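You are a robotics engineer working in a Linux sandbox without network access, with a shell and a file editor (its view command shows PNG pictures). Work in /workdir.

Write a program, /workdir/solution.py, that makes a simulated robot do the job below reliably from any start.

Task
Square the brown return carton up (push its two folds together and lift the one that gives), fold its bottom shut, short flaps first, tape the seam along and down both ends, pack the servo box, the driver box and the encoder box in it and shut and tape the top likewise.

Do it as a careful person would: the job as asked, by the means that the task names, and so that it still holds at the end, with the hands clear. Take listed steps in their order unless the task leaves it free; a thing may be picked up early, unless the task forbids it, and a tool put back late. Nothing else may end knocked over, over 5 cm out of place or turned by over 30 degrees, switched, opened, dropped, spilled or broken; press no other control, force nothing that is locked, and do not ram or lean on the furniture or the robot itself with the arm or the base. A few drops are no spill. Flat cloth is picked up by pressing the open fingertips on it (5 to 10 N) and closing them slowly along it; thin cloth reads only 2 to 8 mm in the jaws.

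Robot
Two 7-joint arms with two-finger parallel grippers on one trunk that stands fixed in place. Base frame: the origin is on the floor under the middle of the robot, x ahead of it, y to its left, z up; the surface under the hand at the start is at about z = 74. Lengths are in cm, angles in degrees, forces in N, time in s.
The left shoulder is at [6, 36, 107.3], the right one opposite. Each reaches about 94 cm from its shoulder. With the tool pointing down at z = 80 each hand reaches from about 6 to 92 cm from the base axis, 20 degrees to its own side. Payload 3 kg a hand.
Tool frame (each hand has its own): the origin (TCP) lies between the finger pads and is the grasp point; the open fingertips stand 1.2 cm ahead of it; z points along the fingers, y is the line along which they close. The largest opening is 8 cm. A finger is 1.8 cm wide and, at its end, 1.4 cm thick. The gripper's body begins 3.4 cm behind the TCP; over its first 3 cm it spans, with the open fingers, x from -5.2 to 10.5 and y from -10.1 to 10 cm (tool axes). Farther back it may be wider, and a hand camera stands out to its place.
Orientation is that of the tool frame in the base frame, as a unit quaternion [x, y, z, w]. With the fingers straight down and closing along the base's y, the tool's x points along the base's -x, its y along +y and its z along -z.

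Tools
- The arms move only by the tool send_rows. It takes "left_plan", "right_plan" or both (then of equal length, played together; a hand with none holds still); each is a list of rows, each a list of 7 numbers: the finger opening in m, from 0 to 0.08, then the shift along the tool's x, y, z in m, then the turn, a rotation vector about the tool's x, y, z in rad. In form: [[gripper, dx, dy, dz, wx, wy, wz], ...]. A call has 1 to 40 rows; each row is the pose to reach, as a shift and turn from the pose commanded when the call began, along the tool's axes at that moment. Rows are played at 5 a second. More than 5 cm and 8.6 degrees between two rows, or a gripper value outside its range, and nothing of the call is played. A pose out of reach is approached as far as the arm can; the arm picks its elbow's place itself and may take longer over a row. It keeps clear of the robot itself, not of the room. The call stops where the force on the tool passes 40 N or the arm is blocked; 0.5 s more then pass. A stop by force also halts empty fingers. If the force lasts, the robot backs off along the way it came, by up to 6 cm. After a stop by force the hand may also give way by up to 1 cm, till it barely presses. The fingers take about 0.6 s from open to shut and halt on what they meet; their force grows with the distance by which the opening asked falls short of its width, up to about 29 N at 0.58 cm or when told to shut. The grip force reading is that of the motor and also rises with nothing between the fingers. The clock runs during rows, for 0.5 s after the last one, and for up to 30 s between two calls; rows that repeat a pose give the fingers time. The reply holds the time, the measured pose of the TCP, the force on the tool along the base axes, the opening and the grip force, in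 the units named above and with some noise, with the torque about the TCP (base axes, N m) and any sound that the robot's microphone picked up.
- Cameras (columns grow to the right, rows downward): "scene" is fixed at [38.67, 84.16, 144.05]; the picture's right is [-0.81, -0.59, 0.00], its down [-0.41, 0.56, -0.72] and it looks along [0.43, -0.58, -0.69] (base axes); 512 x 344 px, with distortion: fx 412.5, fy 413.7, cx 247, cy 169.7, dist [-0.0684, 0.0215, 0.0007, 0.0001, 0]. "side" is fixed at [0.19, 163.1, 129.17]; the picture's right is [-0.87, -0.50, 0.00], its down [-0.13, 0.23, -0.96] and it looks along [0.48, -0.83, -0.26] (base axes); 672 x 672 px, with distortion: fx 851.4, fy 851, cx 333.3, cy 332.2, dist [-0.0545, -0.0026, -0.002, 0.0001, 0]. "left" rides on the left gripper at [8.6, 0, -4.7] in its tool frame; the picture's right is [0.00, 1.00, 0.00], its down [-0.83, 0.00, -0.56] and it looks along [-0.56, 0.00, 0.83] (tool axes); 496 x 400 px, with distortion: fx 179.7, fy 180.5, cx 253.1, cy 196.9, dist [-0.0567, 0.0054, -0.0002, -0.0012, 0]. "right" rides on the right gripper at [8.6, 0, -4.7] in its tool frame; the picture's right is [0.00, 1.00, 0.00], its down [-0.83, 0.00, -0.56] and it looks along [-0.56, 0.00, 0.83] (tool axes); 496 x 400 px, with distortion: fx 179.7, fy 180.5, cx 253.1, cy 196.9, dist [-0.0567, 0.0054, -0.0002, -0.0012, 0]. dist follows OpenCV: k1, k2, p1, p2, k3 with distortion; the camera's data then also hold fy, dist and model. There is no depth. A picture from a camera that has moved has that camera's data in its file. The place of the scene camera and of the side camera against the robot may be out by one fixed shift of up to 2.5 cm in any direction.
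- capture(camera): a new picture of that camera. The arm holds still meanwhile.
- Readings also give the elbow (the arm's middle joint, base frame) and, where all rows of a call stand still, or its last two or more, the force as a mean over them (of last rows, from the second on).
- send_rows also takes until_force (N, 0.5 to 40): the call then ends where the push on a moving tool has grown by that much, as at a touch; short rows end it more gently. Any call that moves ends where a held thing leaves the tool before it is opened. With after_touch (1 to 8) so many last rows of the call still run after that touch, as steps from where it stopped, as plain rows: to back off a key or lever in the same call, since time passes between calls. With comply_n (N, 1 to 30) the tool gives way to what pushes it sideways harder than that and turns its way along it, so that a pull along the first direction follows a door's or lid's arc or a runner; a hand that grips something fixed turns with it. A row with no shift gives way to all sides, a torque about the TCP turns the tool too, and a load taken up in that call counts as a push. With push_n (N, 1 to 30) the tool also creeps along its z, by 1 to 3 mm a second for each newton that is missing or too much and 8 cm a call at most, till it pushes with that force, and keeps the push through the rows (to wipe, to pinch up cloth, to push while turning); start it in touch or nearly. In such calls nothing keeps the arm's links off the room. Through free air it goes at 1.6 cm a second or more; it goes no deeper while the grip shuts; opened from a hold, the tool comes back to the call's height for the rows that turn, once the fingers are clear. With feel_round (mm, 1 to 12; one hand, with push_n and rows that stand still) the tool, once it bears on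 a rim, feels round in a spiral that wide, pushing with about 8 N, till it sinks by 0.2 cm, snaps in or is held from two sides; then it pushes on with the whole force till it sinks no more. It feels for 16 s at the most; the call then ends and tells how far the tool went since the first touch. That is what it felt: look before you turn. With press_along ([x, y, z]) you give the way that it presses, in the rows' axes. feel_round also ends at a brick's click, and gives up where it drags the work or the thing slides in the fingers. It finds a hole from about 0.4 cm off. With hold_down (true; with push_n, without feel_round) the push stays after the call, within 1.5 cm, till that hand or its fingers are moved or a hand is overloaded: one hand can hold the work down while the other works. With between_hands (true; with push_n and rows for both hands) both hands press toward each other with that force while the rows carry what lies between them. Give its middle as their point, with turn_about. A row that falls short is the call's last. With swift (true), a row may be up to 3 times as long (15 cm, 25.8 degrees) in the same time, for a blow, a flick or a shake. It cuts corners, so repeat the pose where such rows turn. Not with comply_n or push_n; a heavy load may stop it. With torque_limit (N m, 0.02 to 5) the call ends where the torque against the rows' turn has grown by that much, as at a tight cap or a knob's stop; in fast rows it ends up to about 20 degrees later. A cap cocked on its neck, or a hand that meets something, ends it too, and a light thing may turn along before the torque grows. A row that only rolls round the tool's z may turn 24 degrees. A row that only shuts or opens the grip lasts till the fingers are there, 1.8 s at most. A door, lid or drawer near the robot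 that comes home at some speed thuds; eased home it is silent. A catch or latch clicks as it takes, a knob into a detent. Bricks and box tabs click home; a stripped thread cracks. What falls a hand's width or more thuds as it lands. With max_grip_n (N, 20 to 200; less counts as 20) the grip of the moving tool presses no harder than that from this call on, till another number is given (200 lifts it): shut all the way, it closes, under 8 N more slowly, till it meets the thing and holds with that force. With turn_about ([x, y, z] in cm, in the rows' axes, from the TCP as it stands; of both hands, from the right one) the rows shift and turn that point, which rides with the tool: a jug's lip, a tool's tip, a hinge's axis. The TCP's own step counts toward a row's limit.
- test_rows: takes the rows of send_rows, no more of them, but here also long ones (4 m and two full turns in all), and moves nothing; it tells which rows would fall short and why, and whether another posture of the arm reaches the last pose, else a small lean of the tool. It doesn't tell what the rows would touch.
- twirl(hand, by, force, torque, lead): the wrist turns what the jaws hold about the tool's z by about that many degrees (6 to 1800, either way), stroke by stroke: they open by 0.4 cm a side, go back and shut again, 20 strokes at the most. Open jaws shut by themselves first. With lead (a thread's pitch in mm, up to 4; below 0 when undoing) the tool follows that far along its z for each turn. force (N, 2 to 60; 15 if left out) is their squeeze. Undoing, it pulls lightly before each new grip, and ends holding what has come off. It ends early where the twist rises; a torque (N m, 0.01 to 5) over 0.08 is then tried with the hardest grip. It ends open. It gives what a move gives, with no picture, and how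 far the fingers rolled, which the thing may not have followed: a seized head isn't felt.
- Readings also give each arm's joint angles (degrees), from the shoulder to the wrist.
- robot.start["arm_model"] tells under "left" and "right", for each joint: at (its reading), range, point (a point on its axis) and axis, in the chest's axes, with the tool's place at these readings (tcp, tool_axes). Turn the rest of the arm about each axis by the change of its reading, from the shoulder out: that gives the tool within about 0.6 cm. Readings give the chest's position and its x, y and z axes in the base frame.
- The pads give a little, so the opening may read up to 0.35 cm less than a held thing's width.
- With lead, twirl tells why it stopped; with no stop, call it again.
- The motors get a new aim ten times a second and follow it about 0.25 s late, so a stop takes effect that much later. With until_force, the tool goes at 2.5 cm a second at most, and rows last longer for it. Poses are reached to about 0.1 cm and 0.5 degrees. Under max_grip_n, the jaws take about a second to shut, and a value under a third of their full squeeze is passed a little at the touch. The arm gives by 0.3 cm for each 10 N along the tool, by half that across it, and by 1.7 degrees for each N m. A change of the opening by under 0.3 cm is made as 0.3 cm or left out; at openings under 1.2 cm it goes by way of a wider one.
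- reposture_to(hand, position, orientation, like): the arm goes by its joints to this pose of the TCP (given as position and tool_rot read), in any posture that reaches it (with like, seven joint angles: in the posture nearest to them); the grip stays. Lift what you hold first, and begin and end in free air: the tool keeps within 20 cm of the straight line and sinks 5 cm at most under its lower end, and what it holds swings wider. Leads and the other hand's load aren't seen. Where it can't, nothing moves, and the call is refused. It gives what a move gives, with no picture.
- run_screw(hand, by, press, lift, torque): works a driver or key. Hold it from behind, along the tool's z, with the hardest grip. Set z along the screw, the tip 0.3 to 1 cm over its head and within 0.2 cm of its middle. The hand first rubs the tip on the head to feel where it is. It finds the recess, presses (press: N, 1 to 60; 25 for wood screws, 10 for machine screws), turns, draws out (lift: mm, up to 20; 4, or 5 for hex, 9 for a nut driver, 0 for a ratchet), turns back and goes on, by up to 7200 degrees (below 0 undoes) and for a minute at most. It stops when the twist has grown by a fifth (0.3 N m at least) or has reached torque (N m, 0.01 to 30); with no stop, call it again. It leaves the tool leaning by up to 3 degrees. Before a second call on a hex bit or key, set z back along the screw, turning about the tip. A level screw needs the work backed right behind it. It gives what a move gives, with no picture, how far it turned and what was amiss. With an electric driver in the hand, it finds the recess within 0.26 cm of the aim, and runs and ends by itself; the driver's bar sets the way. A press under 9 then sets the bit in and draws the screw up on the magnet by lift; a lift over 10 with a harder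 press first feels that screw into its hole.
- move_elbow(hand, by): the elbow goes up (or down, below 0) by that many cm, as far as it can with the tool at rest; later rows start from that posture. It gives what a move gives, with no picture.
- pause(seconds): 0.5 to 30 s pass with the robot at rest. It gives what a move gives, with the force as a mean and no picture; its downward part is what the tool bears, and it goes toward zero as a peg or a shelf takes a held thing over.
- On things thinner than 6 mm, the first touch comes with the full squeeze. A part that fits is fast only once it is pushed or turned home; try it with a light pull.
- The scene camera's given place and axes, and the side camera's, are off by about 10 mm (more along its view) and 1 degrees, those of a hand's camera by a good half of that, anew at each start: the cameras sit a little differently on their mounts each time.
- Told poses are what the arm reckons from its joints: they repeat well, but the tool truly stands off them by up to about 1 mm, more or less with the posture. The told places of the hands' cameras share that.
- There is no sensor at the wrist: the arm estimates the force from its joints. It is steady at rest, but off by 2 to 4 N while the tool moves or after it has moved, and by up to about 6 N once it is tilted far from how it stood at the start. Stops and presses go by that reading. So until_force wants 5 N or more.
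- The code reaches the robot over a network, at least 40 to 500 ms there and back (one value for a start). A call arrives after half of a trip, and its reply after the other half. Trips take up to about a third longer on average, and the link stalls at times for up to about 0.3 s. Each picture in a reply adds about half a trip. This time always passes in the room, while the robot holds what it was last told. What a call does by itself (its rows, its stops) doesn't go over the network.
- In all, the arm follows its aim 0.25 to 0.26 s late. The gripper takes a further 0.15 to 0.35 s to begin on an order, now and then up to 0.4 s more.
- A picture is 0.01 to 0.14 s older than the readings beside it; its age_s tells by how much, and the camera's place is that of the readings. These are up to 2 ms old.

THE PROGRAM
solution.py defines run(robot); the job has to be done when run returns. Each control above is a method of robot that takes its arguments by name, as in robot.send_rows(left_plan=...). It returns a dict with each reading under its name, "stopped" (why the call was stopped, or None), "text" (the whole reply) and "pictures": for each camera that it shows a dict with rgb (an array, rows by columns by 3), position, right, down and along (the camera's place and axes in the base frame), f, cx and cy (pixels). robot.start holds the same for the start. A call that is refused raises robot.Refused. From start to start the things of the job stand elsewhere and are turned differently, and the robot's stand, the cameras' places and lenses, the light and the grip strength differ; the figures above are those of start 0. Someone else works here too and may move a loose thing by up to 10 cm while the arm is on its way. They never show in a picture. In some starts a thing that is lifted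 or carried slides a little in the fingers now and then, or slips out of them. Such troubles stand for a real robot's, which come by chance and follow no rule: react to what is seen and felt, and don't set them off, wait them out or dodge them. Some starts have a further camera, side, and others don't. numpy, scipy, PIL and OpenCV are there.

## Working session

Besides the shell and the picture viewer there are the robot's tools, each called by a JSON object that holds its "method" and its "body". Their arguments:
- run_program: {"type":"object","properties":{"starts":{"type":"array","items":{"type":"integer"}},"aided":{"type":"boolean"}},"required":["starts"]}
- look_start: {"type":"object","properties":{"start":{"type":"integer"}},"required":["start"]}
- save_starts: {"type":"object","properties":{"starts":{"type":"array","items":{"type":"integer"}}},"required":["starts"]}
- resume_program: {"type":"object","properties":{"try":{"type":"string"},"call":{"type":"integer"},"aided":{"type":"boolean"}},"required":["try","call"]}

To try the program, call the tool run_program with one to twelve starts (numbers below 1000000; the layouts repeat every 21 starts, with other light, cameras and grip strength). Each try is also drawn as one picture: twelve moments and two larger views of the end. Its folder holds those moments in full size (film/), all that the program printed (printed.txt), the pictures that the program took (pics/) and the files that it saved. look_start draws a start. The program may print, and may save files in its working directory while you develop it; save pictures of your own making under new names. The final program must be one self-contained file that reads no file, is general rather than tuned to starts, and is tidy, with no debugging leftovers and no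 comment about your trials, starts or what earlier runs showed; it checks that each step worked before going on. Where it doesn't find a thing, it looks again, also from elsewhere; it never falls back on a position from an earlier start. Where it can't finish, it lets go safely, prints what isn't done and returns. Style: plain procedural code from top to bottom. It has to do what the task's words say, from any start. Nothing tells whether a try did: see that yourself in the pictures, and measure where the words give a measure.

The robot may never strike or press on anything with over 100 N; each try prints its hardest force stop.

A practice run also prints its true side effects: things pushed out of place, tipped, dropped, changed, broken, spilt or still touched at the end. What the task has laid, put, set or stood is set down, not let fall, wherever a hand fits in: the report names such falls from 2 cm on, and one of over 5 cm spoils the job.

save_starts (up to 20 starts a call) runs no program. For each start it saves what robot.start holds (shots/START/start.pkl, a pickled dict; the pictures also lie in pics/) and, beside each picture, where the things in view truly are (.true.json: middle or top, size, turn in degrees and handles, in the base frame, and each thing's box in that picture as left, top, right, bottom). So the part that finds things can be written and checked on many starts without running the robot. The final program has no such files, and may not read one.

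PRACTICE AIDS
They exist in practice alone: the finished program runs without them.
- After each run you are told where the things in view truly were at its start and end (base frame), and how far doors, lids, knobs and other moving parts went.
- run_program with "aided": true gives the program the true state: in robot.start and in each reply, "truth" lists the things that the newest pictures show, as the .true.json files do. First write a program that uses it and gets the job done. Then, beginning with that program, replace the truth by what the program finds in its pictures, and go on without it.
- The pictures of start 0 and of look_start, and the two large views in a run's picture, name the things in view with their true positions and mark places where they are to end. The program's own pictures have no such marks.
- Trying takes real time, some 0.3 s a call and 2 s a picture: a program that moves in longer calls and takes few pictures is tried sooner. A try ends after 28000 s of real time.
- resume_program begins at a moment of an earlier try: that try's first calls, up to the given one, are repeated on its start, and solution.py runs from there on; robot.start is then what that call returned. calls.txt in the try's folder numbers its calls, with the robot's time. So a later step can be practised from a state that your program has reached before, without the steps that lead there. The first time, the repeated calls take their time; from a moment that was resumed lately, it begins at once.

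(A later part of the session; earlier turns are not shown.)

{"method": "run_program", "body": {"starts": [127,128,129,130,131,132,133,134,135,136,137,138], "aided": true}}

```text
start 127: the program ran to its end; ended at 1212 s after 463 calls; force stops 0; side effects: none; picture: runs/083_start127/film.png
truly, at the start (base frame, cm): brown return carton middle [70.4, 29.5, 74.2], turned -63.0 degrees; servo box middle [86.6, 49.8, 76.1], turned -163.0 degrees; brown return carton inside top [66.8, 27.7, 81.3], turned -63.0 degrees; driver box middle [71.5, 61.8, 75.5], turned -99.0 degrees; encoder box middle [79.6, -26.6, 75.7], turned -167.0 degrees; brown return carton back bottom flap middle [69.5, 13.3, 75.1], turned to 0.0 degrees (shut 90.0, open 0.0); brown return carton right bottom flap middle [71.2, 10.8, 74.4], turned to -0.0 degrees (shut 90.0, open 0.0); red tape gun middle [78.5, -5.7, 76.9], turned -2.0 degrees; brown return carton right wall middle [78.1, 14.3, 74.4], turned to 2.0 degrees (shut 90.0, open 0.0); brown return carton back wall middle [76.7, 17.0, 75.1], turned to 178.0 degrees (shut 90.0, open 0.0); brown return carton front bottom flap middle [63.1, 25.8, 74.2], turned to 0.0 degrees (shut 90.0, open 0.0); brown return carton left bottom flap middle [62.1, 28.6, 74.8], turned to 0.0 degrees (shut 90.0, open 0.0); brown return carton right top flap middle [85.0, 17.8, 74.4], turned to -0.0 degrees (shut 90.0, open 0.0); brown return carton back top flap middle [84.0, 20.7, 75.1], turned to 0.0 degrees (shut 90.0, open 0.0); brown return carton left wall middle [69.0, 32.2, 74.8], turned to 2.0 degrees (shut 90.0, open 0.0); brown return carton left top flap middle [75.9, 35.7, 74.8], turned to 0.0 degrees (shut 90.0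, open 0.0)
truly, at the end (base frame, cm): brown return carton middle [75.4, 17.6, 78.7], turned -93.0 degrees; servo box middle [68.8, 24.0, 76.8], turned -3.0 degrees; brown return carton inside top [68.2, 18.0, 74.8], turned -93.0 degrees; driver box middle [68.2, 11.5, 76.2], turned 175.0 degrees; encoder box middle [68.3, 17.0, 76.2], turned -3.0 degrees; brown return carton left top flap middle [68.7, 24.3, 82.9], turned to 90.0 degrees (shut 90.0, open 0.0); brown return carton left wall middle [68.8, 27.9, 78.7], turned to 87.4 degrees (shut 90.0, open 0.0); brown return carton back top flap middle [64.6, 17.6, 83.3], turned to 90.3 degrees (shut 90.0, open 0.0); brown return carton front top flap middle [71.8, 17.8, 83.3], turned to 90.3 degrees (shut 90.0, open 0.0); brown return carton right top flap middle [67.7, 11.1, 82.9], turned to 90.0 degrees (shut 90.0, open 0.0); brown return carton right wall middle [67.7, 7.5, 78.7], turned to 87.4 degrees (shut 90.0, open 0.0); brown return carton back wall middle [61.0, 17.8, 78.7], turned to 92.6 degrees (shut 90.0, open 0.0); brown return carton left bottom flap middle [68.7, 24.3, 74.5], turned to 89.7 degrees (shut 90.0, open 0.0); red tape gun middle [78.8, -5.9, 76.9], turned -2.0 degrees; brown return carton back bottom flap middle [64.6, 17.6, 74.2], turned to 90.0 degrees (shut 90.0, open 0.0); brown return carton right bottom flap middle [67.7, 11.1, 74.5], turned to 89.7 degrees (shut 90.0, open 0.0)
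truly, parts that move: brown return carton back bottom flap turns from 90 (shut) to 0 (open) degrees: 0 at the start, 0 to 90.6 on the way, 90 at the end; brown return carton right bottom flap turns from 90 (shut) to 0 (open) degrees: -0 at the start, -0 to 164 on the way, 89.7 at the end; brown return carton right wall turns from 90 (shut) to 0 (open) degrees: 2 at the start, 2 to 135 on the way, 87.4 at the end; brown return carton back wall turns from 90 (shut) to 0 (open) degrees: 178 at the start, 45 to 178 on the way, 92.6 at the end; brown return carton front bottom flap turns from 90 (shut) to 0 (open) degrees: 0 at the start, 0 to 90.5 on the way, 90 at the end; brown return carton left bottom flap turns from 90 (shut) to 0 (open) degrees: 0 at the start, 0 to 156.5 on the way, 89.7 at the end; brown return carton right top flap turns from 90 (shut) to 0 (open) degrees: -0 at the start, -137.5 to 123.1 on the way, 90 at the end; brown return carton back top flap turns from 90 (shut) to 0 (open) degrees: 0 at the start, -105.2 to 90.3 on the way, 90.3 at the end
While 7: 137 the short flaps did not stay in
DONE

start 128: the program ran to its end; ended at 1207 s after 426 calls; force stops 0; side effects: none; picture: runs/083_start128/film.png
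truly, at the start (base frame, cm): brown return carton middle [74.2, 39.1, 74.2], turned -84.0 degrees; servo box middle [74.1, 72.5, 76.1], turned 40.0 degrees; brown return carton inside top [70.3, 38.7, 81.3], turned -84.0 degrees; driver box middle [78.6, 60.9, 75.5], turned -18.0 degrees; encoder box middle [62.2, -16.1, 75.7], turned 139.0 degrees; red tape gun middle [75.2, 2.4, 76.9], turned 2.0 degrees; brown return carton left bottom flap middle [66.2, 41.3, 74.8], turned to 0.0 degrees (shut 90.0, open 0.0); brown return carton right bottom flap middle [68.3, 21.4, 74.4], turned to -0.0 degrees (shut 90.0, open 0.0); brown return carton back bottom flap middle [67.6, 24.3, 75.1], turned to 0.0 degrees (shut 90.0, open 0.0); brown return carton front bottom flap middle [66.1, 38.2, 74.2], turned to 0.0 degrees (shut 90.0, open 0.0); brown return carton back wall middle [75.7, 25.2, 75.1], turned to 178.0 degrees (shut 90.0, open 0.0); brown return carton left wall middle [73.9, 42.1, 74.8], turned to 2.0 degrees (shut 90.0, open 0.0)
truly, at the end (base frame, cm): brown return carton middle [70.6, 23.8, 78.7], turned -92.0 degrees; servo box middle [64.1, 30.3, 76.8], turned -2.0 degrees; brown return carton inside top [63.4, 24.1, 74.8], turned -92.0 degrees; driver box middle [63.5, 17.4, 76.2], turned 177.0 degrees; encoder box middle [63.9, 23.0, 76.2], turned -2.0 degrees; brown return carton left top flap middle [63.7, 30.5, 82.9], turned to 89.9 degrees (shut 90.0, open 0.0); brown return carton left wall middle [63.8, 34.1, 78.7], turned to 88.8 degrees (shut 90.0, open 0.0); brown return carton back top flap middle [59.8, 23.9, 83.3], turned to 90.3 degrees (shut 90.0, open 0.0); brown return carton front top flap middle [67.0, 23.9, 83.3], turned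 to 90.2 degrees (shut 90.0, open 0.0); brown return carton back wall middle [56.2, 24.1, 78.7], turned to 91.2 degrees (shut 90.0, open 0.0); brown return carton left bottom flap middle [63.7, 30.5, 74.5], turned to 89.7 degrees (shut 90.0, open 0.0); brown return carton right top flap middle [63.1, 17.3, 82.9], turned to 90.0 degrees (shut 90.0, open 0.0); brown return carton back bottom flap middle [59.8, 23.9, 74.2], turned to 90.0 degrees (shut 90.0, open 0.0); brown return carton front bottom flap middle [67.0, 23.9, 74.2], turned to 90.0 degrees (shut 90.0, open 0.0); red tape gun middle [75.4, 2.2, 76.9], turned 1.0 degrees; brown return carton right wall middle [63.0, 13.7, 78.7], turned to 88.8 degrees (shut 90.0, open 0.0)
truly, parts that move: brown return carton left bottom flap turns from 90 (shut) to 0 (open) degrees: 0 at the start, 0 to 157.6 on the way, 89.7 at the end; brown return carton right bottom flap turns from 90 (shut) to 0 (open) degrees: -0 at the start, -0 to 156.9 on the way, 89.7 at the end; brown return carton back bottom flap turns from 90 (shut) to 0 (open) degrees: 0 at the start, 0 to 90.6 on the way, 90 at the end; brown return carton front bottom flap turns from 90 (shut) to 0 (open) degrees: 0 at the start, 0 to 90.6 on the way, 90 at the end; brown return carton back wall turns from 90 (shut) to 0 (open) degrees: 178 at the start, 45 to 178 on the way, 91.2 at the end; brown return carton left wall turns from 90 (shut) to 0 (open) degrees: 2 at the start, 2 to 135 on the way, 88.8 at the end; brown return carton left top flap turns from 90 (shut) to 0 (open) degrees: 0 at the start, -137 to 122.8 on the way, 89.9 at the end; brown return carton front top flap turns from 90 (shut) to 0 (open) degrees: 0 at the start, -97.9 to 90.2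 on the way, 90.2 at the end
DONE

start 129: the program ran to its end; ended at 1147 s after 472 calls; force stops 0; side effects: none; picture: runs/083_start129/film.png
truly, at the start (base frame, cm): brown return carton middle [76.3, 31.4, 74.2], turned -100.0 degrees; servo box middle [84.7, 63.9, 76.1], turned -99.0 degrees; brown return carton inside top [72.4, 32.1, 81.3], turned -100.0 degrees; driver box middle [65.4, 50.8, 75.5], turned 36.0 degrees; encoder box middle [81.5, -23.2, 75.7], turned -162.0 degrees; red tape gun middle [76.4, -4.1, 76.9], turned 18.0 degrees; brown return carton right bottom flap middle [65.9, 15.9, 74.4], turned to -0.0 degrees (shut 90.0, open 0.0); brown return carton right wall middle [73.5, 14.6, 74.4], turned to 2.0 degrees (shut 90.0, open 0.0); brown return carton back bottom flap middle [66.0, 19.0, 75.1], turned to 0.0 degrees (shut 90.0, open 0.0); brown return carton back wall middle [74.0, 17.6, 75.1], turned to 178.0 degrees (shut 90.0, open 0.0); brown return carton right top flap middle [81.2, 13.4, 74.4], turned to -0.0 degrees (shut 90.0, open 0.0); brown return carton back top flap middle [82.0, 16.3, 75.1], turned to 0.0 degrees (shut 90.0, open 0.0)
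truly, at the end (base frame, cm): brown return carton middle [70.8, 18.1, 78.7], turned -91.0 degrees; servo box middle [64.2, 24.5, 76.8], turned 179.0 degrees; brown return carton inside top [63.6, 18.2, 74.8], turned -91.0 degrees; driver box middle [64.0, 11.8, 76.2], turned 178.0 degrees; encoder box middle [64.5, 17.3, 76.2], turned 177.0 degrees; brown return carton left top flap middle [63.8, 24.6, 82.9], turned to 90.0 degrees (shut 90.0, open 0.0); brown return carton left wall middle [63.7, 28.2, 78.7], turned to 88.6 degrees (shut 90.0, open 0.0); brown return carton back top flap middle [60.0, 17.9, 83.3], turned to 90.3 degrees (shut 90.0, open 0.0); brown return carton front top flap middle [67.2, 18.1, 83.3], turned to 90.3 degrees (shut 90.0, open 0.0); brown return carton right top flap middle [63.5, 11.4, 82.9], turned to 90.0 degrees (shut 90.0, open 0.0); brown return carton right wall middle [63.5, 7.8, 78.7], turned to 88.6 degrees (shut 90.0, open 0.0); brown return carton left bottom flap middle [63.8, 24.6, 74.5], turned to 89.7 degrees (shut 90.0, open 0.0); brown return carton back wall middle [56.4, 17.9, 78.7], turned to 91.4 degrees (shut 90.0, open 0.0); red tape gun middle [76.6, -4.2, 76.9], turned 16.0 degrees; brown return carton back bottom flap middle [60.0, 17.9, 74.2], turned to 90.0 degrees (shut 90.0, open 0.0); brown return carton front bottom flap middle [67.2, 18.1, 74.2], turned to 90.0 degrees (shut 90.0, open 0.0)
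truly, parts that move: brown return carton right bottom flap turns from 90 (shut) to 0 (open) degrees: -0 at the start, -0 to 159 on the way, 89.7 at the end; brown return carton right wall turns from 90 (shut) to 0 (open) degrees: 2 at the start, 2 to 135 on the way, 88.6 at the end; brown return carton back bottom flap turns from 90 (shut) to 0 (open) degrees: 0 at the start, 0 to 90.7 on the way, 90 at the end; brown return carton back wall turns from 90 (shut) to 0 (open) degrees: 178 at the start, 45 to 178 on the way, 91.4 at the end; brown return carton right top flap turns from 90 (shut) to 0 (open) degrees: -0 at the start, -137.7 to 126.5 on the way, 90 at the end; brown return carton back top flap turns from 90 (shut) to 0 (open) degrees: 0 at the start, -103.3 to 90.3 on the way, 90.3 at the end; brown return carton left bottom flap turns from 90 (shut) to 0 (open) degrees: 0 at the start, 0 to 156.3 on the way, 89.7 at the end; brown return carton front bottom flap turns from 90 (shut) to 0 (open) degrees: 0 at the start, 0 to 90.5 on the way, 90 at the end
While 12: 271 stopped in row 3 (left hand): the held thing left the tool; the comman
While 12: 292 stopped in row 29 (left hand): the held thing left the tool; the comma
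DONE

start 130: the program ran to its end; ended at 1190 s after 455 calls; force stops 0; side effects: none; picture: runs/083_start130/film.png
truly, at the start (base frame, cm): brown return carton middle [66.5, 30.1, 74.2], turned -84.0 degrees; servo box middle [68.6, 54.4, 76.1], turned 173.0 degrees; brown return carton inside top [62.6, 29.7, 81.3], turned -84.0 degrees; driver box middle [85.1, 47.5, 75.5], turned 121.0 degrees; encoder box middle [73.4, -17.2, 75.7], turned -152.0 degrees; brown return carton right bottom flap middle [60.4, 12.4, 74.4], turned to -0.0 degrees (shut 90.0, open 0.0); red tape gun middle [75.8, -3.3, 76.9], turned -4.0 degrees; brown return carton back bottom flap middle [59.8, 15.4, 75.1], turned to 0.0 degrees (shut 90.0, open 0.0); brown return carton left bottom flap middle [58.5, 32.3, 74.8], turned to 0.0 degrees (shut 90.0, open 0.0); brown return carton right wall middle [68.1, 13.1, 74.4], turned to 2.0 degrees (shut 90.0, open 0.0); brown return carton back wall middle [67.9, 16.1, 75.1], turned to 178.0 degrees (shut 90.0, open 0.0); brown return carton front bottom flap middle [58.4, 29.3, 74.2], turned to 0.0 degrees (shut 90.0, open 0.0); brown return carton right top flap middle [75.9, 13.9, 74.4], turned to -0.0 degrees (shut 90.0, open 0.0); brown return carton left wall middle [66.2, 33.1, 74.8], turned to 2.0 degrees (shut 90.0, open 0.0); brown return carton back top flap middle [76.0, 16.9, 75.1], turned to 0.0 degrees (shut 90.0, open 0.0); brown return carton left top flap middle [73.9, 33.8, 74.8], turned to 0.0 degrees (shut 90.0, open 0.0)
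truly, at the end (base frame, cm): brown return carton middle [70.7, 18.4, 78.7], turned -92.0 degrees; servo box middle [64.5, 24.9, 76.8], turned -2.0 degrees; brown return carton inside top [63.6, 18.7, 74.8], turned -92.0 degrees; driver box middle [63.9, 12.4, 76.2], turned -1.0 degrees; encoder box middle [64.1, 17.9, 76.2], turned -2.0 degrees; brown return carton left top flap middle [63.9, 25.1, 82.9], turned to 90.0 degrees (shut 90.0, open 0.0); brown return carton left wall middle [64.0, 28.7, 78.7], turned to 88.5 degrees (shut 90.0, open 0.0); brown return carton back top flap middle [59.9, 18.5, 83.3], turned to 90.2 degrees (shut 90.0, open 0.0); brown return carton front top flap middle [67.2, 18.5, 83.3], turned to 90.3 degrees (shut 90.0, open 0.0); brown return carton left bottom flap middle [63.9, 25.1, 74.5], turned to 89.7 degrees (shut 90.0, open 0.0); brown return carton right top flap middle [63.2, 11.9, 82.9], turned to 90.0 degrees (shut 90.0, open 0.0); brown return carton right wall middle [63.1, 8.3, 78.7], turned to 88.5 degrees (shut 90.0, open 0.0); brown return carton back wall middle [56.4, 18.6, 78.7], turned to 91.5 degrees (shut 90.0, open 0.0); red tape gun middle [76.0, -3.3, 76.9], turned -4.0 degrees; brown return carton back bottom flap middle [59.9, 18.5, 74.2], turned to 90.0 degrees (shut 90.0, open 0.0); brown return carton front bottom flap middle [67.2, 18.5, 74.2], turned to 90.0 degrees (shut 90.0, open 0.0)
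truly, parts that move: brown return carton right bottom flap turns from 90 (shut) to 0 (open) degrees: -0 at the start, -0 to 158.3 on the way, 89.7 at the end; brown return carton back bottom flap turns from 90 (shut) to 0 (open) degrees: 0 at the start, 0 to 90.6 on the way, 90 at the end; brown return carton left bottom flap turns from 90 (shut) to 0 (open) degrees: 0 at the start, 0 to 156.8 on the way, 89.7 at the end; brown return carton right wall turns from 90 (shut) to 0 (open) degrees: 2 at the start, 2 to 135 on the way, 88.5 at the end; brown return carton back wall turns from 90 (shut) to 0 (open) degrees: 178 at the start, 45 to 178 on the way, 91.5 at the end; brown return carton front bottom flap turns from 90 (shut) to 0 (open) degrees: 0 at the start, 0 to 90.5 on the way, 90 at the end; brown return carton right top flap turns from 90 (shut) to 0 (open) degrees: -0 at the start, -136.4 to 128.7 on the way, 90 at the end; brown return carton left wall turns from 90 (shut) to 0 (open) degrees: 2 at the start, 2 to 135 on the way, 88.5 at the end
While 16: 370 stopped in row 6 (right hand): the held thing left the tool; the comma
DONE

start 131: the program ran to its end; ended at 1198 s after 426 calls; force stops 0; side effects: none; picture: runs/083_start131/film.png
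truly, at the start (base frame, cm): brown return carton middle [66.4, 33.2, 74.2], turned -82.0 degrees; servo box middle [66.8, 55.7, 76.1], turned 105.0 degrees; brown return carton inside top [62.5, 32.7, 81.3], turned -82.0 degrees; driver box middle [72.5, 69.2, 75.5], turned 136.0 degrees; encoder box middle [76.6, -14.9, 75.7], turned 79.0 degrees; brown return carton right bottom flap middle [61.1, 15.3, 74.4], turned to -0.0 degrees (shut 90.0, open 0.0); brown return carton back bottom flap middle [60.3, 18.3, 75.1], turned to 0.0 degrees (shut 90.0, open 0.0); red tape gun middle [72.0, 3.9, 76.9], turned 1.0 degrees; brown return carton back wall middle [68.3, 19.4, 75.1], turned to 178.0 degrees (shut 90.0, open 0.0); brown return carton left bottom flap middle [58.4, 35.2, 74.8], turned to 0.0 degrees (shut 90.0, open 0.0); brown return carton front bottom flap middle [58.4, 32.1, 74.2], turned to 0.0 degrees (shut 90.0, open 0.0); brown return carton back top flap middle [76.4, 20.5, 75.1], turned to 0.0 degrees (shut 90.0, open 0.0); brown return carton left wall middle [66.0, 36.2, 74.8], turned to 2.0 degrees (shut 90.0, open 0.0)
truly, at the end (base frame, cm): brown return carton middle [70.4, 25.7, 78.7], turned -92.0 degrees; servo box middle [63.7, 32.4, 76.8], turned -2.0 degrees; brown return carton inside top [63.3, 26.0, 74.8], turned -92.0 degrees; driver box middle [63.4, 19.7, 76.2], turned -3.0 degrees; encoder box middle [63.5, 25.5, 76.1], turned 178.0 degrees; brown return carton left top flap middle [63.5, 32.4, 82.9], turned to 90.0 degrees (shut 90.0, open 0.0); brown return carton left wall middle [63.5, 36.0, 78.7], turned to 88.9 degrees (shut 90.0, open 0.0); brown return carton back top flap middle [59.6, 25.8, 83.3], turned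 to 90.3 degrees (shut 90.0, open 0.0); brown return carton front top flap middle [66.9, 25.8, 83.3], turned to 90.3 degrees (shut 90.0, open 0.0); brown return carton back wall middle [56.1, 25.9, 78.7], turned to 91.1 degrees (shut 90.0, open 0.0); brown return carton left bottom flap middle [63.5, 32.4, 74.5], turned to 89.7 degrees (shut 90.0, open 0.0); brown return carton right top flap middle [63.0, 19.2, 82.9], turned to 90.0 degrees (shut 90.0, open 0.0); brown return carton back bottom flap middle [59.6, 25.8, 74.2], turned to 90.0 degrees (shut 90.0, open 0.0); brown return carton front bottom flap middle [66.9, 25.8, 74.2], turned to 90.0 degrees (shut 90.0, open 0.0); red tape gun middle [72.0, 3.8, 76.9], turned 0.0 degrees; brown return carton right wall middle [62.9, 15.6, 78.7], turned to 88.9 degrees (shut 90.0, open 0.0)
truly, parts that move: brown return carton right bottom flap turns from 90 (shut) to 0 (open) degrees: -0 at the start, -0 to 157 on the way, 89.7 at the end; brown return carton back bottom flap turns from 90 (shut) to 0 (open) degrees: 0 at the start, 0 to 90.7 on the way, 90 at the end; brown return carton back wall turns from 90 (shut) to 0 (open) degrees: 178 at the start, 45 to 178 on the way, 91.1 at the end; brown return carton left bottom flap turns from 90 (shut) to 0 (open) degrees: 0 at the start, 0 to 162.8 on the way, 89.7 at the end; brown return carton front bottom flap turns from 90 (shut) to 0 (open) degrees: 0 at the start, 0 to 90.8 on the way, 90 at the end; brown return carton back top flap turns from 90 (shut) to 0 (open) degrees: 0 at the start, -105.8 to 90.4 on the way, 90.3 at the end; brown return carton left wall turns from 90 (shut) to 0 (open) degrees: 2 at the start, 2 to 135 on the way, 88.9 at the end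; brown return carton left top flap turns from 90 (shut) to 0 (open) degrees: 0 at the start, -136.4 to 122.8 on the way, 90 at the end
While 7: 121 the short flaps did not stay in
DONE

start 132: the program ran to its end; ended at 1184 s after 428 calls; force stops 0; side effects: none; picture: runs/083_start132/film.png
truly, at the start (base frame, cm): brown return carton middle [73.8, 34.1, 74.2], turned -99.0 degrees; servo box middle [65.6, 67.5, 76.1], turned 174.0 degrees; brown return carton inside top [69.9, 34.7, 81.3], turned -99.0 degrees; driver box middle [84.7, 67.3, 75.5], turned -116.0 degrees; encoder box middle [74.3, -18.5, 75.7], turned 60.0 degrees; brown return carton right bottom flap middle [63.5, 18.5, 74.4], turned to -0.0 degrees (shut 90.0, open 0.0); brown return carton back bottom flap middle [63.5, 21.5, 75.1], turned to 0.0 degrees (shut 90.0, open 0.0); brown return carton right wall middle [71.1, 17.2, 74.4], turned to 2.0 degrees (shut 90.0, open 0.0); brown return carton back wall middle [71.6, 20.2, 75.1], turned to 178.0 degrees (shut 90.0, open 0.0); red tape gun middle [82.2, -1.7, 76.9], turned 3.0 degrees; brown return carton left bottom flap middle [66.6, 38.2, 74.8], turned to 0.0 degrees (shut 90.0, open 0.0); brown return carton right top flap middle [78.7, 16.0, 74.4], turned to -0.0 degrees (shut 90.0, open 0.0); brown return carton front bottom flap middle [65.7, 35.3, 74.2], turned to 0.0 degrees (shut 90.0, open 0.0); brown return carton back top flap middle [79.6, 19.0, 75.1], turned to 0.0 degrees (shut 90.0, open 0.0); brown return carton left wall middle [74.3, 37.0, 74.8], turned to 2.0 degrees (shut 90.0, open 0.0)
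truly, at the end (base frame, cm): servo box middle [69.1, 26.6, 76.8], turned -2.0 degrees; brown return carton inside top [68.4, 20.3, 74.8], turned -92.0 degrees; driver box middle [69.0, 13.6, 76.2], turned 179.0 degrees; encoder box middle [68.9, 19.0, 76.2], turned 179.0 degrees; brown return carton left top flap middle [68.7, 26.6, 82.9], turned to 89.9 degrees (shut 90.0, open 0.0); brown return carton left wall middle [68.7, 30.2, 78.7], turned to 87.8 degrees (shut 90.0, open 0.0); brown return carton back top flap middle [64.7, 19.9, 83.3], turned to 90.3 degrees (shut 90.0, open 0.0); brown return carton front top flap middle [72.0, 20.1, 83.3], turned to 90.2 degrees (shut 90.0, open 0.0); brown return carton back wall middle [61.2, 20.1, 78.7], turned to 92.2 degrees (shut 90.0, open 0.0); brown return carton left bottom flap middle [68.7, 26.6, 74.5], turned to 89.7 degrees (shut 90.0, open 0.0); brown return carton right wall middle [68.0, 9.9, 78.7], turned to 87.8 degrees (shut 90.0, open 0.0); brown return carton right top flap middle [68.0, 13.4, 82.9], turned to 89.9 degrees (shut 90.0, open 0.0); brown return carton back bottom flap middle [64.7, 19.9, 74.2], turned to 90.0 degrees (shut 90.0, open 0.0); brown return carton front bottom flap middle [72.0, 20.1, 74.2], turned to 90.0 degrees (shut 90.0, open 0.0); red tape gun middle [82.5, -1.9, 76.9], turned 3.0 degrees
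truly, parts that move: brown return carton right bottom flap turns from 90 (shut) to 0 (open) degrees: -0 at the start, -0 to 152 on the way, 89.7 at the end; brown return carton back bottom flap turns from 90 (shut) to 0 (open) degrees: 0 at the start, 0 to 90.4 on the way, 90 at the end; brown return carton right wall turns from 90 (shut) to 0 (open) degrees: 2 at the start, 2 to 135 on the way, 87.8 at the end; brown return carton back wall turns from 90 (shut) to 0 (open) degrees: 178 at the start, 45 to 178 on the way, 92.2 at the end; brown return carton left bottom flap turns from 90 (shut) to 0 (open) degrees: 0 at the start, 0 to 164.5 on the way, 89.7 at the end; brown return carton right top flap turns from 90 (shut) to 0 (open) degrees: -0 at the start, -132.6 to 125.1 on the way, 89.9 at the end; brown return carton front bottom flap turns from 90 (shut) to 0 (open) degrees: 0 at the start, 0 to 90.5 on the way, 90 at the end; brown return carton back top flap turns from 90 (shut) to 0 (open) degrees: 0 at the start, -103.3 to 90.4 on the way, 90.3 at the end
DONE

start 133: the program ran to its end; ended at 1311 s after 658 calls; force stops 0; side effects: pk gun on the floor; picture: runs/083_start133/film.png
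truly, at the start (base frame, cm): brown return carton middle [73.1, 33.3, 74.2], turned -113.0 degrees; servo box middle [63.8, 52.3, 76.1], turned 94.0 degrees; brown return carton inside top [69.5, 34.9, 81.3], turned -113.0 degrees; driver box middle [78.9, 62.4, 75.5], turned 155.0 degrees; encoder box middle [80.3, -22.4, 75.7], turned -132.0 degrees; red tape gun middle [72.2, -3.5, 76.9], turned -1.0 degrees; brown return carton right wall middle [66.4, 17.6, 74.4], turned to 2.0 degrees (shut 90.0, open 0.0); brown return carton right top flap middle [73.6, 14.6, 74.4], turned to -0.0 degrees (shut 90.0, open 0.0); brown return carton right bottom flap middle [59.3, 20.7, 74.4], turned to -0.0 degrees (shut 90.0, open 0.0); brown return carton back wall middle [67.6, 20.4, 75.1], turned to 178.0 degrees (shut 90.0, open 0.0); brown return carton back top flap middle [75.1, 17.2, 75.1], turned to 0.0 degrees (shut 90.0, open 0.0); brown return carton back bottom flap middle [60.1, 23.6, 75.1], turned to 0.0 degrees (shut 90.0, open 0.0); brown return carton front bottom flap middle [65.7, 36.5, 74.2], turned to 0.0 degrees (shut 90.0, open 0.0); brown return carton left bottom flap middle [67.2, 39.1, 74.8], turned to 0.0 degrees (shut 90.0, open 0.0); brown return carton front top flap middle [80.6, 30.1, 74.2], turned to 0.0 degrees (shut 90.0, open 0.0)
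truly, at the end (base frame, cm): brown return carton middle [70.1, 13.6, 78.7], turned -93.0 degrees; servo box middle [63.8, 20.2, 76.8], turned -3.0 degrees; brown return carton inside top [62.9, 14.0, 74.8], turned -93.0 degrees; driver box middle [62.9, 7.5, 76.2], turned -4.0 degrees; encoder box middle [62.8, 13.0, 76.3], turned -4.0 degrees; brown return carton right top flap middle [62.5, 7.3, 83.1], turned to 87.1 degrees (shut 90.0, open 0.0); brown return carton left top flap middle [63.3, 20.5, 83.1], turned to 86.5 degrees (shut 90.0, open 0.0); brown return carton right wall middle [62.3, 3.7, 78.7], turned to 88.8 degrees (shut 90.0, open 0.0); brown return carton left wall middle [63.4, 24.0, 78.7], turned to 88.8 degrees (shut 90.0, open 0.0); brown return carton back top flap middle [58.1, 14.0, 85.9], turned to 42.5 degrees (shut 90.0, open 0.0); brown return carton front top flap middle [68.0, 13.7, 86.2], turned to 35.2 degrees (shut 90.0, open 0.0); brown return carton right bottom flap middle [62.5, 7.3, 74.6], turned to 89.9 degrees (shut 90.0, open 0.0); brown return carton left bottom flap middle [63.3, 20.5, 74.6], turned to 89.9 degrees (shut 90.0, open 0.0); brown return carton back wall middle [55.7, 14.1, 78.7], turned to 91.2 degrees (shut 90.0, open 0.0)
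truly, parts that move: brown return carton right wall turns from 90 (shut) to 0 (open) degrees: 2 at the start, 2 to 135 on the way, 88.8 at the end; brown return carton right top flap turns from 90 (shut) to 0 (open) degrees: -0 at the start, -137.9 to 128.2 on the way, 87.1 at the end; brown return carton right bottom flap turns from 90 (shut) to 0 (open) degrees: -0 at the start, -0 to 157.2 on the way, 89.9 at the end; brown return carton back wall turns from 90 (shut) to 0 (open) degrees: 178 at the start, 45 to 178 on the way, 91.2 at the end; brown return carton back top flap turns from 90 (shut) to 0 (open) degrees: 0 at the start, -105.1 to 86.8 on the way, 42.5 at the end; brown return carton back bottom flap turns from 90 (shut) to 0 (open) degrees: 0 at the start, 0 to 90.6 on the way, 90.3 at the end; brown return carton front bottom flap turns from 90 (shut) to 0 (open) degrees: 0 at the start, 0 to 90.7 on the way, 90.3 at the end; brown return carton left bottom flap turns from 90 (shut) to 0 (open) degrees: 0 at the start, 0 to 160.6 on the way, 89.9 at the end
While 16: 374 stopped in row 13 (right hand): the held thing left the tool; the comm
While 16: 471 the tape gun was not found
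While 16: 565 the tape gun was not found
END 16 RuntimeError('the tape gun was not found')

start 134: the program ran to its end; ended at 1137 s after 428 calls; force stops 0; side effects: none; picture: runs/083_start134/film.png
truly, at the start (base frame, cm): brown return carton middle [73.6, 28.4, 74.2], turned -85.0 degrees; servo box middle [75.4, 51.1, 76.1], turned -178.0 degrees; brown return carton inside top [69.6, 28.1, 81.3], turned -85.0 degrees; driver box middle [82.7, 69.5, 75.5], turned -10.0 degrees; encoder box middle [69.9, -24.6, 75.7], turned -20.0 degrees; brown return carton right bottom flap middle [67.2, 10.8, 74.4], turned to -0.0 degrees (shut 90.0, open 0.0); brown return carton back bottom flap middle [66.6, 13.8, 75.1], turned to 0.0 degrees (shut 90.0, open 0.0); red tape gun middle [77.8, -3.0, 76.9], turned -13.0 degrees; brown return carton back wall middle [74.7, 14.4, 75.1], turned to 178.0 degrees (shut 90.0, open 0.0); brown return carton front bottom flap middle [65.5, 27.7, 74.2], turned to 0.0 degrees (shut 90.0, open 0.0)
truly, at the end (base frame, cm): servo box middle [69.3, 25.6, 76.8], turned -2.0 degrees; brown return carton inside top [68.4, 19.2, 74.8], turned -93.0 degrees; driver box middle [68.2, 13.0, 76.2], turned 176.0 degrees; encoder box middle [68.9, 18.4, 76.2], turned 178.0 degrees; brown return carton left top flap middle [68.8, 25.7, 82.9], turned to 90.0 degrees (shut 90.0, open 0.0); brown return carton left wall middle [68.9, 29.2, 78.7], turned to 88.5 degrees (shut 90.0, open 0.0); brown return carton back top flap middle [64.8, 19.1, 83.3], turned to 90.3 degrees (shut 90.0, open 0.0); brown return carton front top flap middle [72.1, 19.1, 83.3], turned to 90.3 degrees (shut 90.0, open 0.0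); brown return carton back wall middle [61.2, 19.2, 78.7], turned to 91.5 degrees (shut 90.0, open 0.0); brown return carton left bottom flap middle [68.8, 25.7, 74.5], turned to 89.7 degrees (shut 90.0, open 0.0); brown return carton right top flap middle [68.0, 12.5, 82.9], turned to 90.0 degrees (shut 90.0, open 0.0); brown return carton right wall middle [68.0, 8.9, 78.7], turned to 88.5 degrees (shut 90.0, open 0.0); red tape gun middle [78.1, -3.1, 76.9], turned -13.0 degrees; brown return carton back bottom flap middle [64.8, 19.1, 74.2], turned to 90.0 degrees (shut 90.0, open 0.0); brown return carton front bottom flap middle [72.1, 19.1, 74.2], turned to 90.0 degrees (shut 90.0, open 0.0)
truly, parts that move: brown return carton right bottom flap turns from 90 (shut) to 0 (open) degrees: -0 at the start, -0 to 159.6 on the way, 89.7 at the end; brown return carton back bottom flap turns from 90 (shut) to 0 (open) degrees: 0 at the start, 0 to 90.6 on the way, 90 at the end; brown return carton back wall turns from 90 (shut) to 0 (open) degrees: 178 at the start, 45 to 178 on the way, 91.5 at the end; brown return carton front bottom flap turns from 90 (shut) to 0 (open) degrees: 0 at the start, 0 to 90.6 on the way, 90 at the end; brown return carton left bottom flap turns from 90 (shut) to 0 (open) degrees: 0 at the start, 0 to 156.9 on the way, 89.7 at the end; brown return carton left wall turns from 90 (shut) to 0 (open) degrees: 2 at the start, 2 to 135 on the way, 88.5 at the end; brown return carton left top flap turns from 90 (shut) to 0 (open) degrees: 0 at the start, -135.7 to 122.8 on the way, 90 at the end; brown return carton front top flap turns from 90 (shut) to 0 (open) degrees: 0 at the start, -93.2 to 90.3 on the way, 90.3 at the end
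DONE

start 135: the program ran to its end; ended at 1036 s after 415 calls; force stops 0; side effects: none; picture: runs/083_start135/film.png
truly, at the start (base frame, cm): brown return carton middle [70.8, 41.8, 74.2], turned -88.0 degrees; servo box middle [69.0, 61.1, 76.1], turned -105.0 degrees; brown return carton inside top [66.8, 41.6, 81.3], turned -88.0 degrees; driver box middle [69.5, 71.5, 75.5], turned 174.0 degrees; encoder box middle [67.8, -16.4, 75.7], turned -87.0 degrees; brown return carton right bottom flap middle [63.7, 24.5, 74.4], turned to -0.0 degrees (shut 90.0, open 0.0); brown return carton back bottom flap middle [63.2, 27.5, 75.1], turned to 0.0 degrees (shut 90.0, open 0.0); red tape gun middle [72.3, 4.1, 76.9], turned -10.0 degrees; brown return carton right wall middle [71.4, 24.8, 74.4], turned to 2.0 degrees (shut 90.0, open 0.0); brown return carton back wall middle [71.3, 27.8, 75.1], turned to 178.0 degrees (shut 90.0, open 0.0)
truly, at the end (base frame, cm): brown return carton middle [70.4, 26.3, 78.7], turned -91.0 degrees; servo box middle [63.6, 32.6, 76.8], turned 177.0 degrees; brown return carton inside top [63.2, 26.4, 74.8], turned -91.0 degrees; driver box middle [63.0, 20.1, 76.2], turned -2.0 degrees; encoder box middle [63.5, 25.8, 76.2], turned -1.0 degrees; brown return carton left top flap middle [63.4, 32.8, 82.9], turned to 90.0 degrees (shut 90.0, open 0.0); brown return carton left wall middle [63.3, 36.3, 78.7], turned to 88.2 degrees (shut 90.0, open 0.0); brown return carton back top flap middle [59.6, 26.0, 83.3], turned to 90.3 degrees (shut 90.0, open 0.0); brown return carton front top flap middle [66.8, 26.3, 83.3], turned to 90.3 degrees (shut 90.0, open 0.0); brown return carton back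 wall middle [56.0, 26.1, 78.7], turned to 91.8 degrees (shut 90.0, open 0.0); brown return carton left bottom flap middle [63.4, 32.8, 74.5], turned to 89.7 degrees (shut 90.0, open 0.0); brown return carton right top flap middle [63.0, 19.5, 82.9], turned to 90.0 degrees (shut 90.0, open 0.0); brown return carton back bottom flap middle [59.6, 26.0, 74.2], turned to 90.0 degrees (shut 90.0, open 0.0); brown return carton front bottom flap middle [66.8, 26.3, 74.2], turned to 90.0 degrees (shut 90.0, open 0.0); brown return carton right wall middle [63.0, 16.0, 78.7], turned to 88.2 degrees (shut 90.0, open 0.0); red tape gun middle [72.4, 4.3, 76.9], turned -10.0 degrees
truly, parts that move: brown return carton right bottom flap turns from 90 (shut) to 0 (open) degrees: -0 at the start, -0 to 156.6 on the way, 89.7 at the end; brown return carton back bottom flap turns from 90 (shut) to 0 (open) degrees: 0 at the start, 0 to 90.5 on the way, 90 at the end; brown return carton right wall turns from 90 (shut) to 0 (open) degrees: 2 at the start, 2 to 135 on the way, 88.2 at the end; brown return carton back wall turns from 90 (shut) to 0 (open) degrees: 178 at the start, 45 to 178 on the way, 91.8 at the end; brown return carton left bottom flap turns from 90 (shut) to 0 (open) degrees: 0 at the start, 0 to 160.1 on the way, 89.7 at the end; brown return carton front bottom flap turns from 90 (shut) to 0 (open) degrees: 0 at the start, 0 to 90.6 on the way, 90 at the end; brown return carton left wall turns from 90 (shut) to 0 (open) degrees: 2 at the start, 2 to 135 on the way, 88.2 at the end; brown return carton left top flap turns from 90 (shut) to 0 (open) degrees: 0 at the start, -137.7 to 122.8 on the way, 90 at the end
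DONE

start 136: the program ran to its end; ended at 1048 s after 423 calls; force stops 0; side effects: none; picture: runs/083_start136/film.png
truly, at the start (base frame, cm): brown return carton middle [65.0, 32.2, 74.2], turned -67.0 degrees; servo box middle [68.7, 51.1, 76.1], turned -60.0 degrees; brown return carton inside top [61.3, 30.6, 81.3], turned -67.0 degrees; driver box middle [80.0, 57.3, 75.5], turned -145.0 degrees; encoder box middle [81.4, -21.1, 75.7], turned -47.0 degrees; brown return carton back bottom flap middle [63.0, 16.1, 75.1], turned to 0.0 degrees (shut 90.0, open 0.0); brown return carton right bottom flap middle [64.6, 13.5, 74.4], turned to -0.0 degrees (shut 90.0, open 0.0); brown return carton back wall middle [70.5, 19.3, 75.1], turned to 178.0 degrees (shut 90.0, open 0.0); brown return carton right wall middle [71.7, 16.5, 74.4], turned to 2.0 degrees (shut 90.0, open 0.0); brown return carton front bottom flap middle [57.5, 28.9, 74.2], turned to 0.0 degrees (shut 90.0, open 0.0); brown return carton left bottom flap middle [56.7, 31.9, 74.8], turned to 0.0 degrees (shut 90.0, open 0.0); red tape gun middle [78.8, -2.1, 76.9], turned 8.0 degrees
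truly, at the end (base frame, cm): brown return carton middle [70.6, 19.6, 78.7], turned -92.0 degrees; servo box middle [64.1, 26.2, 76.8], turned 179.0 degrees; brown return carton inside top [63.5, 19.9, 74.8], turned -92.0 degrees; driver box middle [64.0, 13.6, 76.2], turned 177.0 degrees; encoder box middle [63.9, 19.2, 76.1], turned -1.0 degrees; brown return carton left top flap middle [63.7, 26.3, 82.9], turned to 90.0 degrees (shut 90.0, open 0.0); brown return carton left wall middle [63.8, 29.9, 78.7], turned to 88.7 degrees (shut 90.0, open 0.0); brown return carton back top flap middle [59.8, 19.7, 83.3], turned to 90.2 degrees (shut 90.0, open 0.0); brown return carton front top flap middle [67.1, 19.7, 83.3], turned to 90.3 degrees (shut 90.0, open 0.0); brown return carton left bottom flap middle [63.7, 26.3, 74.5], turned to 89.7 degrees (shut 90.0, open 0.0); brown return carton back wall middle [56.3, 19.8, 78.7], turned to 91.3 degrees (shut 90.0, open 0.0); brown return carton right wall middle [63.1, 9.5, 78.7], turned to 88.7 degrees (shut 90.0, open 0.0); brown return carton right top flap middle [63.1, 13.1, 82.9], turned to 90.0 degrees (shut 90.0, open 0.0); brown return carton back bottom flap middle [59.8, 19.7, 74.2], turned to 90.0 degrees (shut 90.0, open 0.0); red tape gun middle [79.0, -2.2, 76.9], turned 8.0 degrees; brown return carton front bottom flap middle [67.1, 19.7, 74.2], turned to 90.0 degrees (shut 90.0, open 0.0)
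truly, parts that move: brown return carton back bottom flap turns from 90 (shut) to 0 (open) degrees: 0 at the start, 0 to 90.4 on the way, 90 at the end; brown return carton right bottom flap turns from 90 (shut) to 0 (open) degrees: -0 at the start, -0 to 153 on the way, 89.7 at the end; brown return carton back wall turns from 90 (shut) to 0 (open) degrees: 178 at the start, 45 to 178 on the way, 91.3 at the end; brown return carton right wall turns from 90 (shut) to 0 (open) degrees: 2 at the start, 2 to 135 on the way, 88.7 at the end; brown return carton front bottom flap turns from 90 (shut) to 0 (open) degrees: 0 at the start, 0 to 90.5 on the way, 90 at the end; brown return carton left bottom flap turns from 90 (shut) to 0 (open) degrees: 0 at the start, 0 to 161.4 on the way, 89.7 at the end; brown return carton left wall turns from 90 (shut) to 0 (open) degrees: 2 at the start, 2 to 135 on the way, 88.7 at the end; brown return carton left top flap turns from 90 (shut) to 0 (open) degrees: 0 at the start, -136.4 to 122.8 on the way, 90 at the end
DONE

start 137: the program ran to its end; ended at 1143 s after 457 calls; force stops 0; side effects: none; picture: runs/083_start137/film.png
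truly, at the start (base frame, cm): brown return carton middle [72.3, 36.0, 74.2], turned -90.0 degrees; servo box middle [75.7, 68.7, 76.1], turned -180.0 degrees; brown return carton inside top [68.3, 36.0, 81.3], turned -90.0 degrees; driver box middle [67.7, 57.2, 75.5], turned -73.0 degrees; encoder box middle [64.7, -14.8, 75.7], turned -165.0 degrees; brown return carton left bottom flap middle [64.5, 39.0, 74.8], turned to 0.0 degrees (shut 90.0, open 0.0); brown return carton front bottom flap middle [64.2, 36.0, 74.2], turned to 0.0 degrees (shut 90.0, open 0.0); brown return carton right bottom flap middle [64.5, 19.0, 74.4], turned to -0.0 degrees (shut 90.0, open 0.0); brown return carton left wall middle [72.3, 39.0, 74.8], turned to 2.0 degrees (shut 90.0, open 0.0); brown return carton back bottom flap middle [64.2, 22.0, 75.1], turned to 0.0 degrees (shut 90.0, open 0.0)
truly, at the end (base frame, cm): brown return carton middle [70.6, 24.1, 78.7], turned -92.0 degrees; servo box middle [64.0, 30.3, 76.8], turned -1.0 degrees; brown return carton inside top [63.4, 24.3, 74.8], turned -92.0 degrees; driver box middle [63.7, 18.0, 76.2], turned 178.0 degrees; encoder box middle [64.0, 23.5, 76.2], turned -1.0 degrees; brown return carton left top flap middle [63.7, 30.6, 82.9], turned to 90.0 degrees (shut 90.0, open 0.0); brown return carton left wall middle [63.7, 34.2, 78.7], turned to 87.3 degrees (shut 90.0, open 0.0); brown return carton back top flap middle [59.8, 23.8, 83.3], turned to 90.3 degrees (shut 90.0, open 0.0); brown return carton front top flap middle [67.0, 24.2, 83.3], turned to 90.3 degrees (shut 90.0, open 0.0); brown return carton back wall middle [56.2, 23.9, 78.7], turned to 92.7 degrees (shut 90.0, open 0.0); brown return carton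 left bottom flap middle [63.7, 30.6, 74.5], turned to 89.7 degrees (shut 90.0, open 0.0); brown return carton right top flap middle [63.1, 17.4, 82.9], turned to 90.0 degrees (shut 90.0, open 0.0); brown return carton back bottom flap middle [59.8, 23.8, 74.2], turned to 90.0 degrees (shut 90.0, open 0.0); brown return carton front bottom flap middle [67.0, 24.2, 74.2], turned to 90.0 degrees (shut 90.0, open 0.0); red tape gun middle [75.3, 2.4, 76.9], turned 2.0 degrees; brown return carton right wall middle [63.1, 13.8, 78.7], turned to 87.3 degrees (shut 90.0, open 0.0)
truly, parts that move: brown return carton left bottom flap turns from 90 (shut) to 0 (open) degrees: 0 at the start, 0 to 162.5 on the way, 89.7 at the end; brown return carton front bottom flap turns from 90 (shut) to 0 (open) degrees: 0 at the start, 0 to 90.5 on the way, 90 at the end; brown return carton right bottom flap turns from 90 (shut) to 0 (open) degrees: -0 at the start, -0 to 151.4 on the way, 89.7 at the end; brown return carton left wall turns from 90 (shut) to 0 (open) degrees: 2 at the start, 2 to 135 on the way, 87.3 at the end; brown return carton back bottom flap turns from 90 (shut) to 0 (open) degrees: 0 at the start, 0 to 90.4 on the way, 90 at the end; brown return carton left top flap turns from 90 (shut) to 0 (open) degrees: 0 at the start, -136.9 to 122.9 on the way, 90 at the end; brown return carton front top flap turns from 90 (shut) to 0 (open) degrees: 0 at the start, -100.4 to 90.3 on the way, 90.3 at the end; brown return carton back wall turns from 90 (shut) to 0 (open) degrees: 178 at the start, 45 to 178 on the way, 92.7 at the end
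While 16: 419 stopped in row 15 (right hand): the held thing left the tool; the comm
DONE

start 138: the program ran to its end; ended at 1189 s after 454 calls; force stops 0; side effects: none; picture: runs/083_start138/film.png
truly, at the start (base frame, cm): brown return carton middle [70.3, 35.0, 74.2], turned -80.0 degrees; servo box middle [67.3, 52.8, 76.1], turned -96.0 degrees; brown return carton inside top [66.4, 34.3, 81.3], turned -80.0 degrees; driver box middle [88.2, 55.9, 75.5], turned 1.0 degrees; encoder box middle [63.0, -19.5, 75.7], turned -36.0 degrees; red tape gun middle [76.9, 0.1, 76.9], turned 12.0 degrees; brown return carton right bottom flap middle [65.5, 16.9, 74.4], turned to -0.0 degrees (shut 90.0, open 0.0); brown return carton back bottom flap middle [64.6, 19.8, 75.1], turned to 0.0 degrees (shut 90.0, open 0.0); brown return carton right wall middle [73.1, 18.2, 74.4], turned to 2.0 degrees (shut 90.0, open 0.0); brown return carton back wall middle [72.6, 21.2, 75.1], turned to 178.0 degrees (shut 90.0, open 0.0); brown return carton right top flap middle [80.8, 19.5, 74.4], turned to -0.0 degrees (shut 90.0, open 0.0); brown return carton back top flap middle [80.6, 22.6, 75.1], turned to 0.0 degrees (shut 90.0, open 0.0); brown return carton left bottom flap middle [62.1, 36.7, 74.8], turned to 0.0 degrees (shut 90.0, open 0.0); brown return carton front bottom flap middle [62.2, 33.6, 74.2], turned to 0.0 degrees (shut 90.0, open 0.0)
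truly, at the end (base frame, cm): brown return carton middle [70.7, 21.9, 78.7], turned -92.0 degrees; servo box middle [64.3, 28.2, 76.8], turned 178.0 degrees; brown return carton inside top [63.5, 22.1, 74.8], turned -92.0 degrees; driver box middle [63.8, 15.8, 76.2], turned -2.0 degrees; encoder box middle [64.0, 21.3, 76.2], turned 178.0 degrees; brown return carton left top flap middle [63.8, 28.5, 82.9], turned to 90.0 degrees (shut 90.0, open 0.0); brown return carton left wall middle [63.8, 32.1, 78.7], turned to 88.2 degrees (shut 90.0, open 0.0); brown return carton back top flap middle [59.9, 21.8, 83.3], turned to 90.3 degrees (shut 90.0, open 0.0); brown return carton front top flap middle [67.1, 22.0, 83.3], turned to 90.3 degrees (shut 90.0, open 0.0); brown return carton back wall middle [56.3, 21.9, 78.7], turned to 91.8 degrees (shut 90.0, open 0.0); brown return carton left bottom flap middle [63.8, 28.5, 74.5], turned to 89.7 degrees (shut 90.0, open 0.0); brown return carton right top flap middle [63.2, 15.3, 82.9], turned to 90.0 degrees (shut 90.0, open 0.0); brown return carton back bottom flap middle [59.9, 21.8, 74.2], turned to 90.0 degrees (shut 90.0, open 0.0); brown return carton front bottom flap middle [67.1, 22.0, 74.2], turned to 90.0 degrees (shut 90.0, open 0.0); brown return carton right wall middle [63.2, 11.7, 78.7], turned to 88.2 degrees (shut 90.0, open 0.0); red tape gun middle [77.1, -0.1, 76.9], turned 13.0 degrees
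truly, parts that move: brown return carton right bottom flap turns from 90 (shut) to 0 (open) degrees: -0 at the start, -0 to 155 on the way, 89.7 at the end; brown return carton back bottom flap turns from 90 (shut) to 0 (open) degrees: 0 at the start, 0 to 90.5 on the way, 90 at the end; brown return carton right wall turns from 90 (shut) to 0 (open) degrees: 2 at the start, 2 to 135 on the way, 88.2 at the end; brown return carton back wall turns from 90 (shut) to 0 (open) degrees: 178 at the start, 45 to 178 on the way, 91.8 at the end; brown return carton right top flap turns from 90 (shut) to 0 (open) degrees: -0 at the start, -137.4 to 125.6 on the way, 90 at the end; brown return carton back top flap turns from 90 (shut) to 0 (open) degrees: 0 at the start, -105.7 to 90.3 on the way, 90.3 at the end; brown return carton left bottom flap turns from 90 (shut) to 0 (open) degrees: 0 at the start, 0 to 158.1 on the way, 89.7 at the end; brown return carton front bottom flap turns from 90 (shut) to 0 (open) degrees: 0 at the start, 0 to 90.4 on the way, 90 at the end
DONE
```

```bash
cd /workdir; dev/sm 083
```

```text
083_start127 17 t=1212 ptap51 fla63 bot33 hal50 enc60 penc65 slide 0.6 slides 5 grip 42.2
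  T@7 call 135: 7 137 the short flaps did not stay in
  E@8   carton bottom [67.92 20.11] 109 sh-0 s0.33 [] err [-1.32 -0.49] -9.5 true [95, 100, 91, 90]
  E@12   found inside servo box [68.1 20.4 -0.3] s0.84 err [-0.09  0.09] 3.7
083_start128 17 t=1206  slide 0.4 slides 4 grip 27.0
083_start129 17 t=1147 tap62 fla67 enc59 slide 0.7 slides 4 grip 43.3
  T@12 call 271: 12 271 stopped in row 3 (left hand): the held thing left the tool; the commanded pose is now the measu
  T@12 call 292: 12 292 stopped in row 29 (left hand): the held thing left the tool; the commanded pose is now the meas
  E@14   found encoder box [ 81.11 -23.51] -158 s0.59 err [-0.39 -0.31] 3.8
083_start130 17 t=1190 seam37 slide 0.6 slides 5 grip 38.2
  S@16 370 tape_seam:1554 R ng left the tool; the commanded pose is now the measured one
  T@16 call 370: 16 370 stopped in row 6 (right hand): the held thing left the tool; the commanded pose is now the meas
083_start131 17 t=1198 enc65 penc58 tap63 ope51 bot47 hal52 top49 slide 0.5 slides 4 grip 34.2
  T@7 call 119: 7 121 the short flaps did not stay in
083_start132 17 t=1184 penc66 fla60 bot49 dri67 pdri53 slide 0.5 slides 4 grip 35.5
  E@14   found inside encoder box [ 68.1  12.9 358.1] s0.89 err [-0.18 -0.91] 0.1
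083_start133 16 t=882 fla64 bot52 slide 0.5 slides 2 grip 43.1
  S@16 374 tape_seam:1554 R ng left the tool; the commanded pose is now the measured one
  T@16 call 374: 16 374 stopped in row 13 (right hand): the held thing left the tool; the commanded pose is now the mea
  S@16 375 rest:234 L57.9,4 375 rest:234 L57.9,46.0,106.0 F2,-0,1 |  thud 
  T@16 call 471: 16 471 the tape gun was not found
  T@16 call 565: 16 565 the tape gun was not found
  T@16 call 658: 16 658 the tape gun was not found
  CRASH   File "solution.py", line 1771, in step |     if DEV.tries >= TRIES: raise RuntimeError(str(e)) |                            ^^^^^^^^^^^^^^^^^^^^^^^^^^ | RuntimeError: the tape gun was not found | 
  CRASH   File "solution.py", line 1771, in step |     if DEV.tries >= TRIES: raise RuntimeError(str(e)) |                            ^^^^^^^^^^^^^^^^^^^^^^^^^^ | RuntimeError: the tape gun was not found | 
083_start134 17 t=1137 bot52 slide 0.5 slides 4 grip 20.2
083_start135 17 t=1036 bot51 top52 slide 0.3 slides 4 grip 29.6
083_start136 17 t=1048 bot52 hal51 top50 slide 0.2 slides 4 grip 28.5
083_start137 17 t=1143  slide 1.5 slides 5 grip 28.1
  T@16 call 419: 16 419 stopped in row 15 (right hand): the held thing left the tool; the commanded pose is now the mea
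083_start138 17 t=1189 seam38 slide 0.2 slides 6 grip 35.2
```

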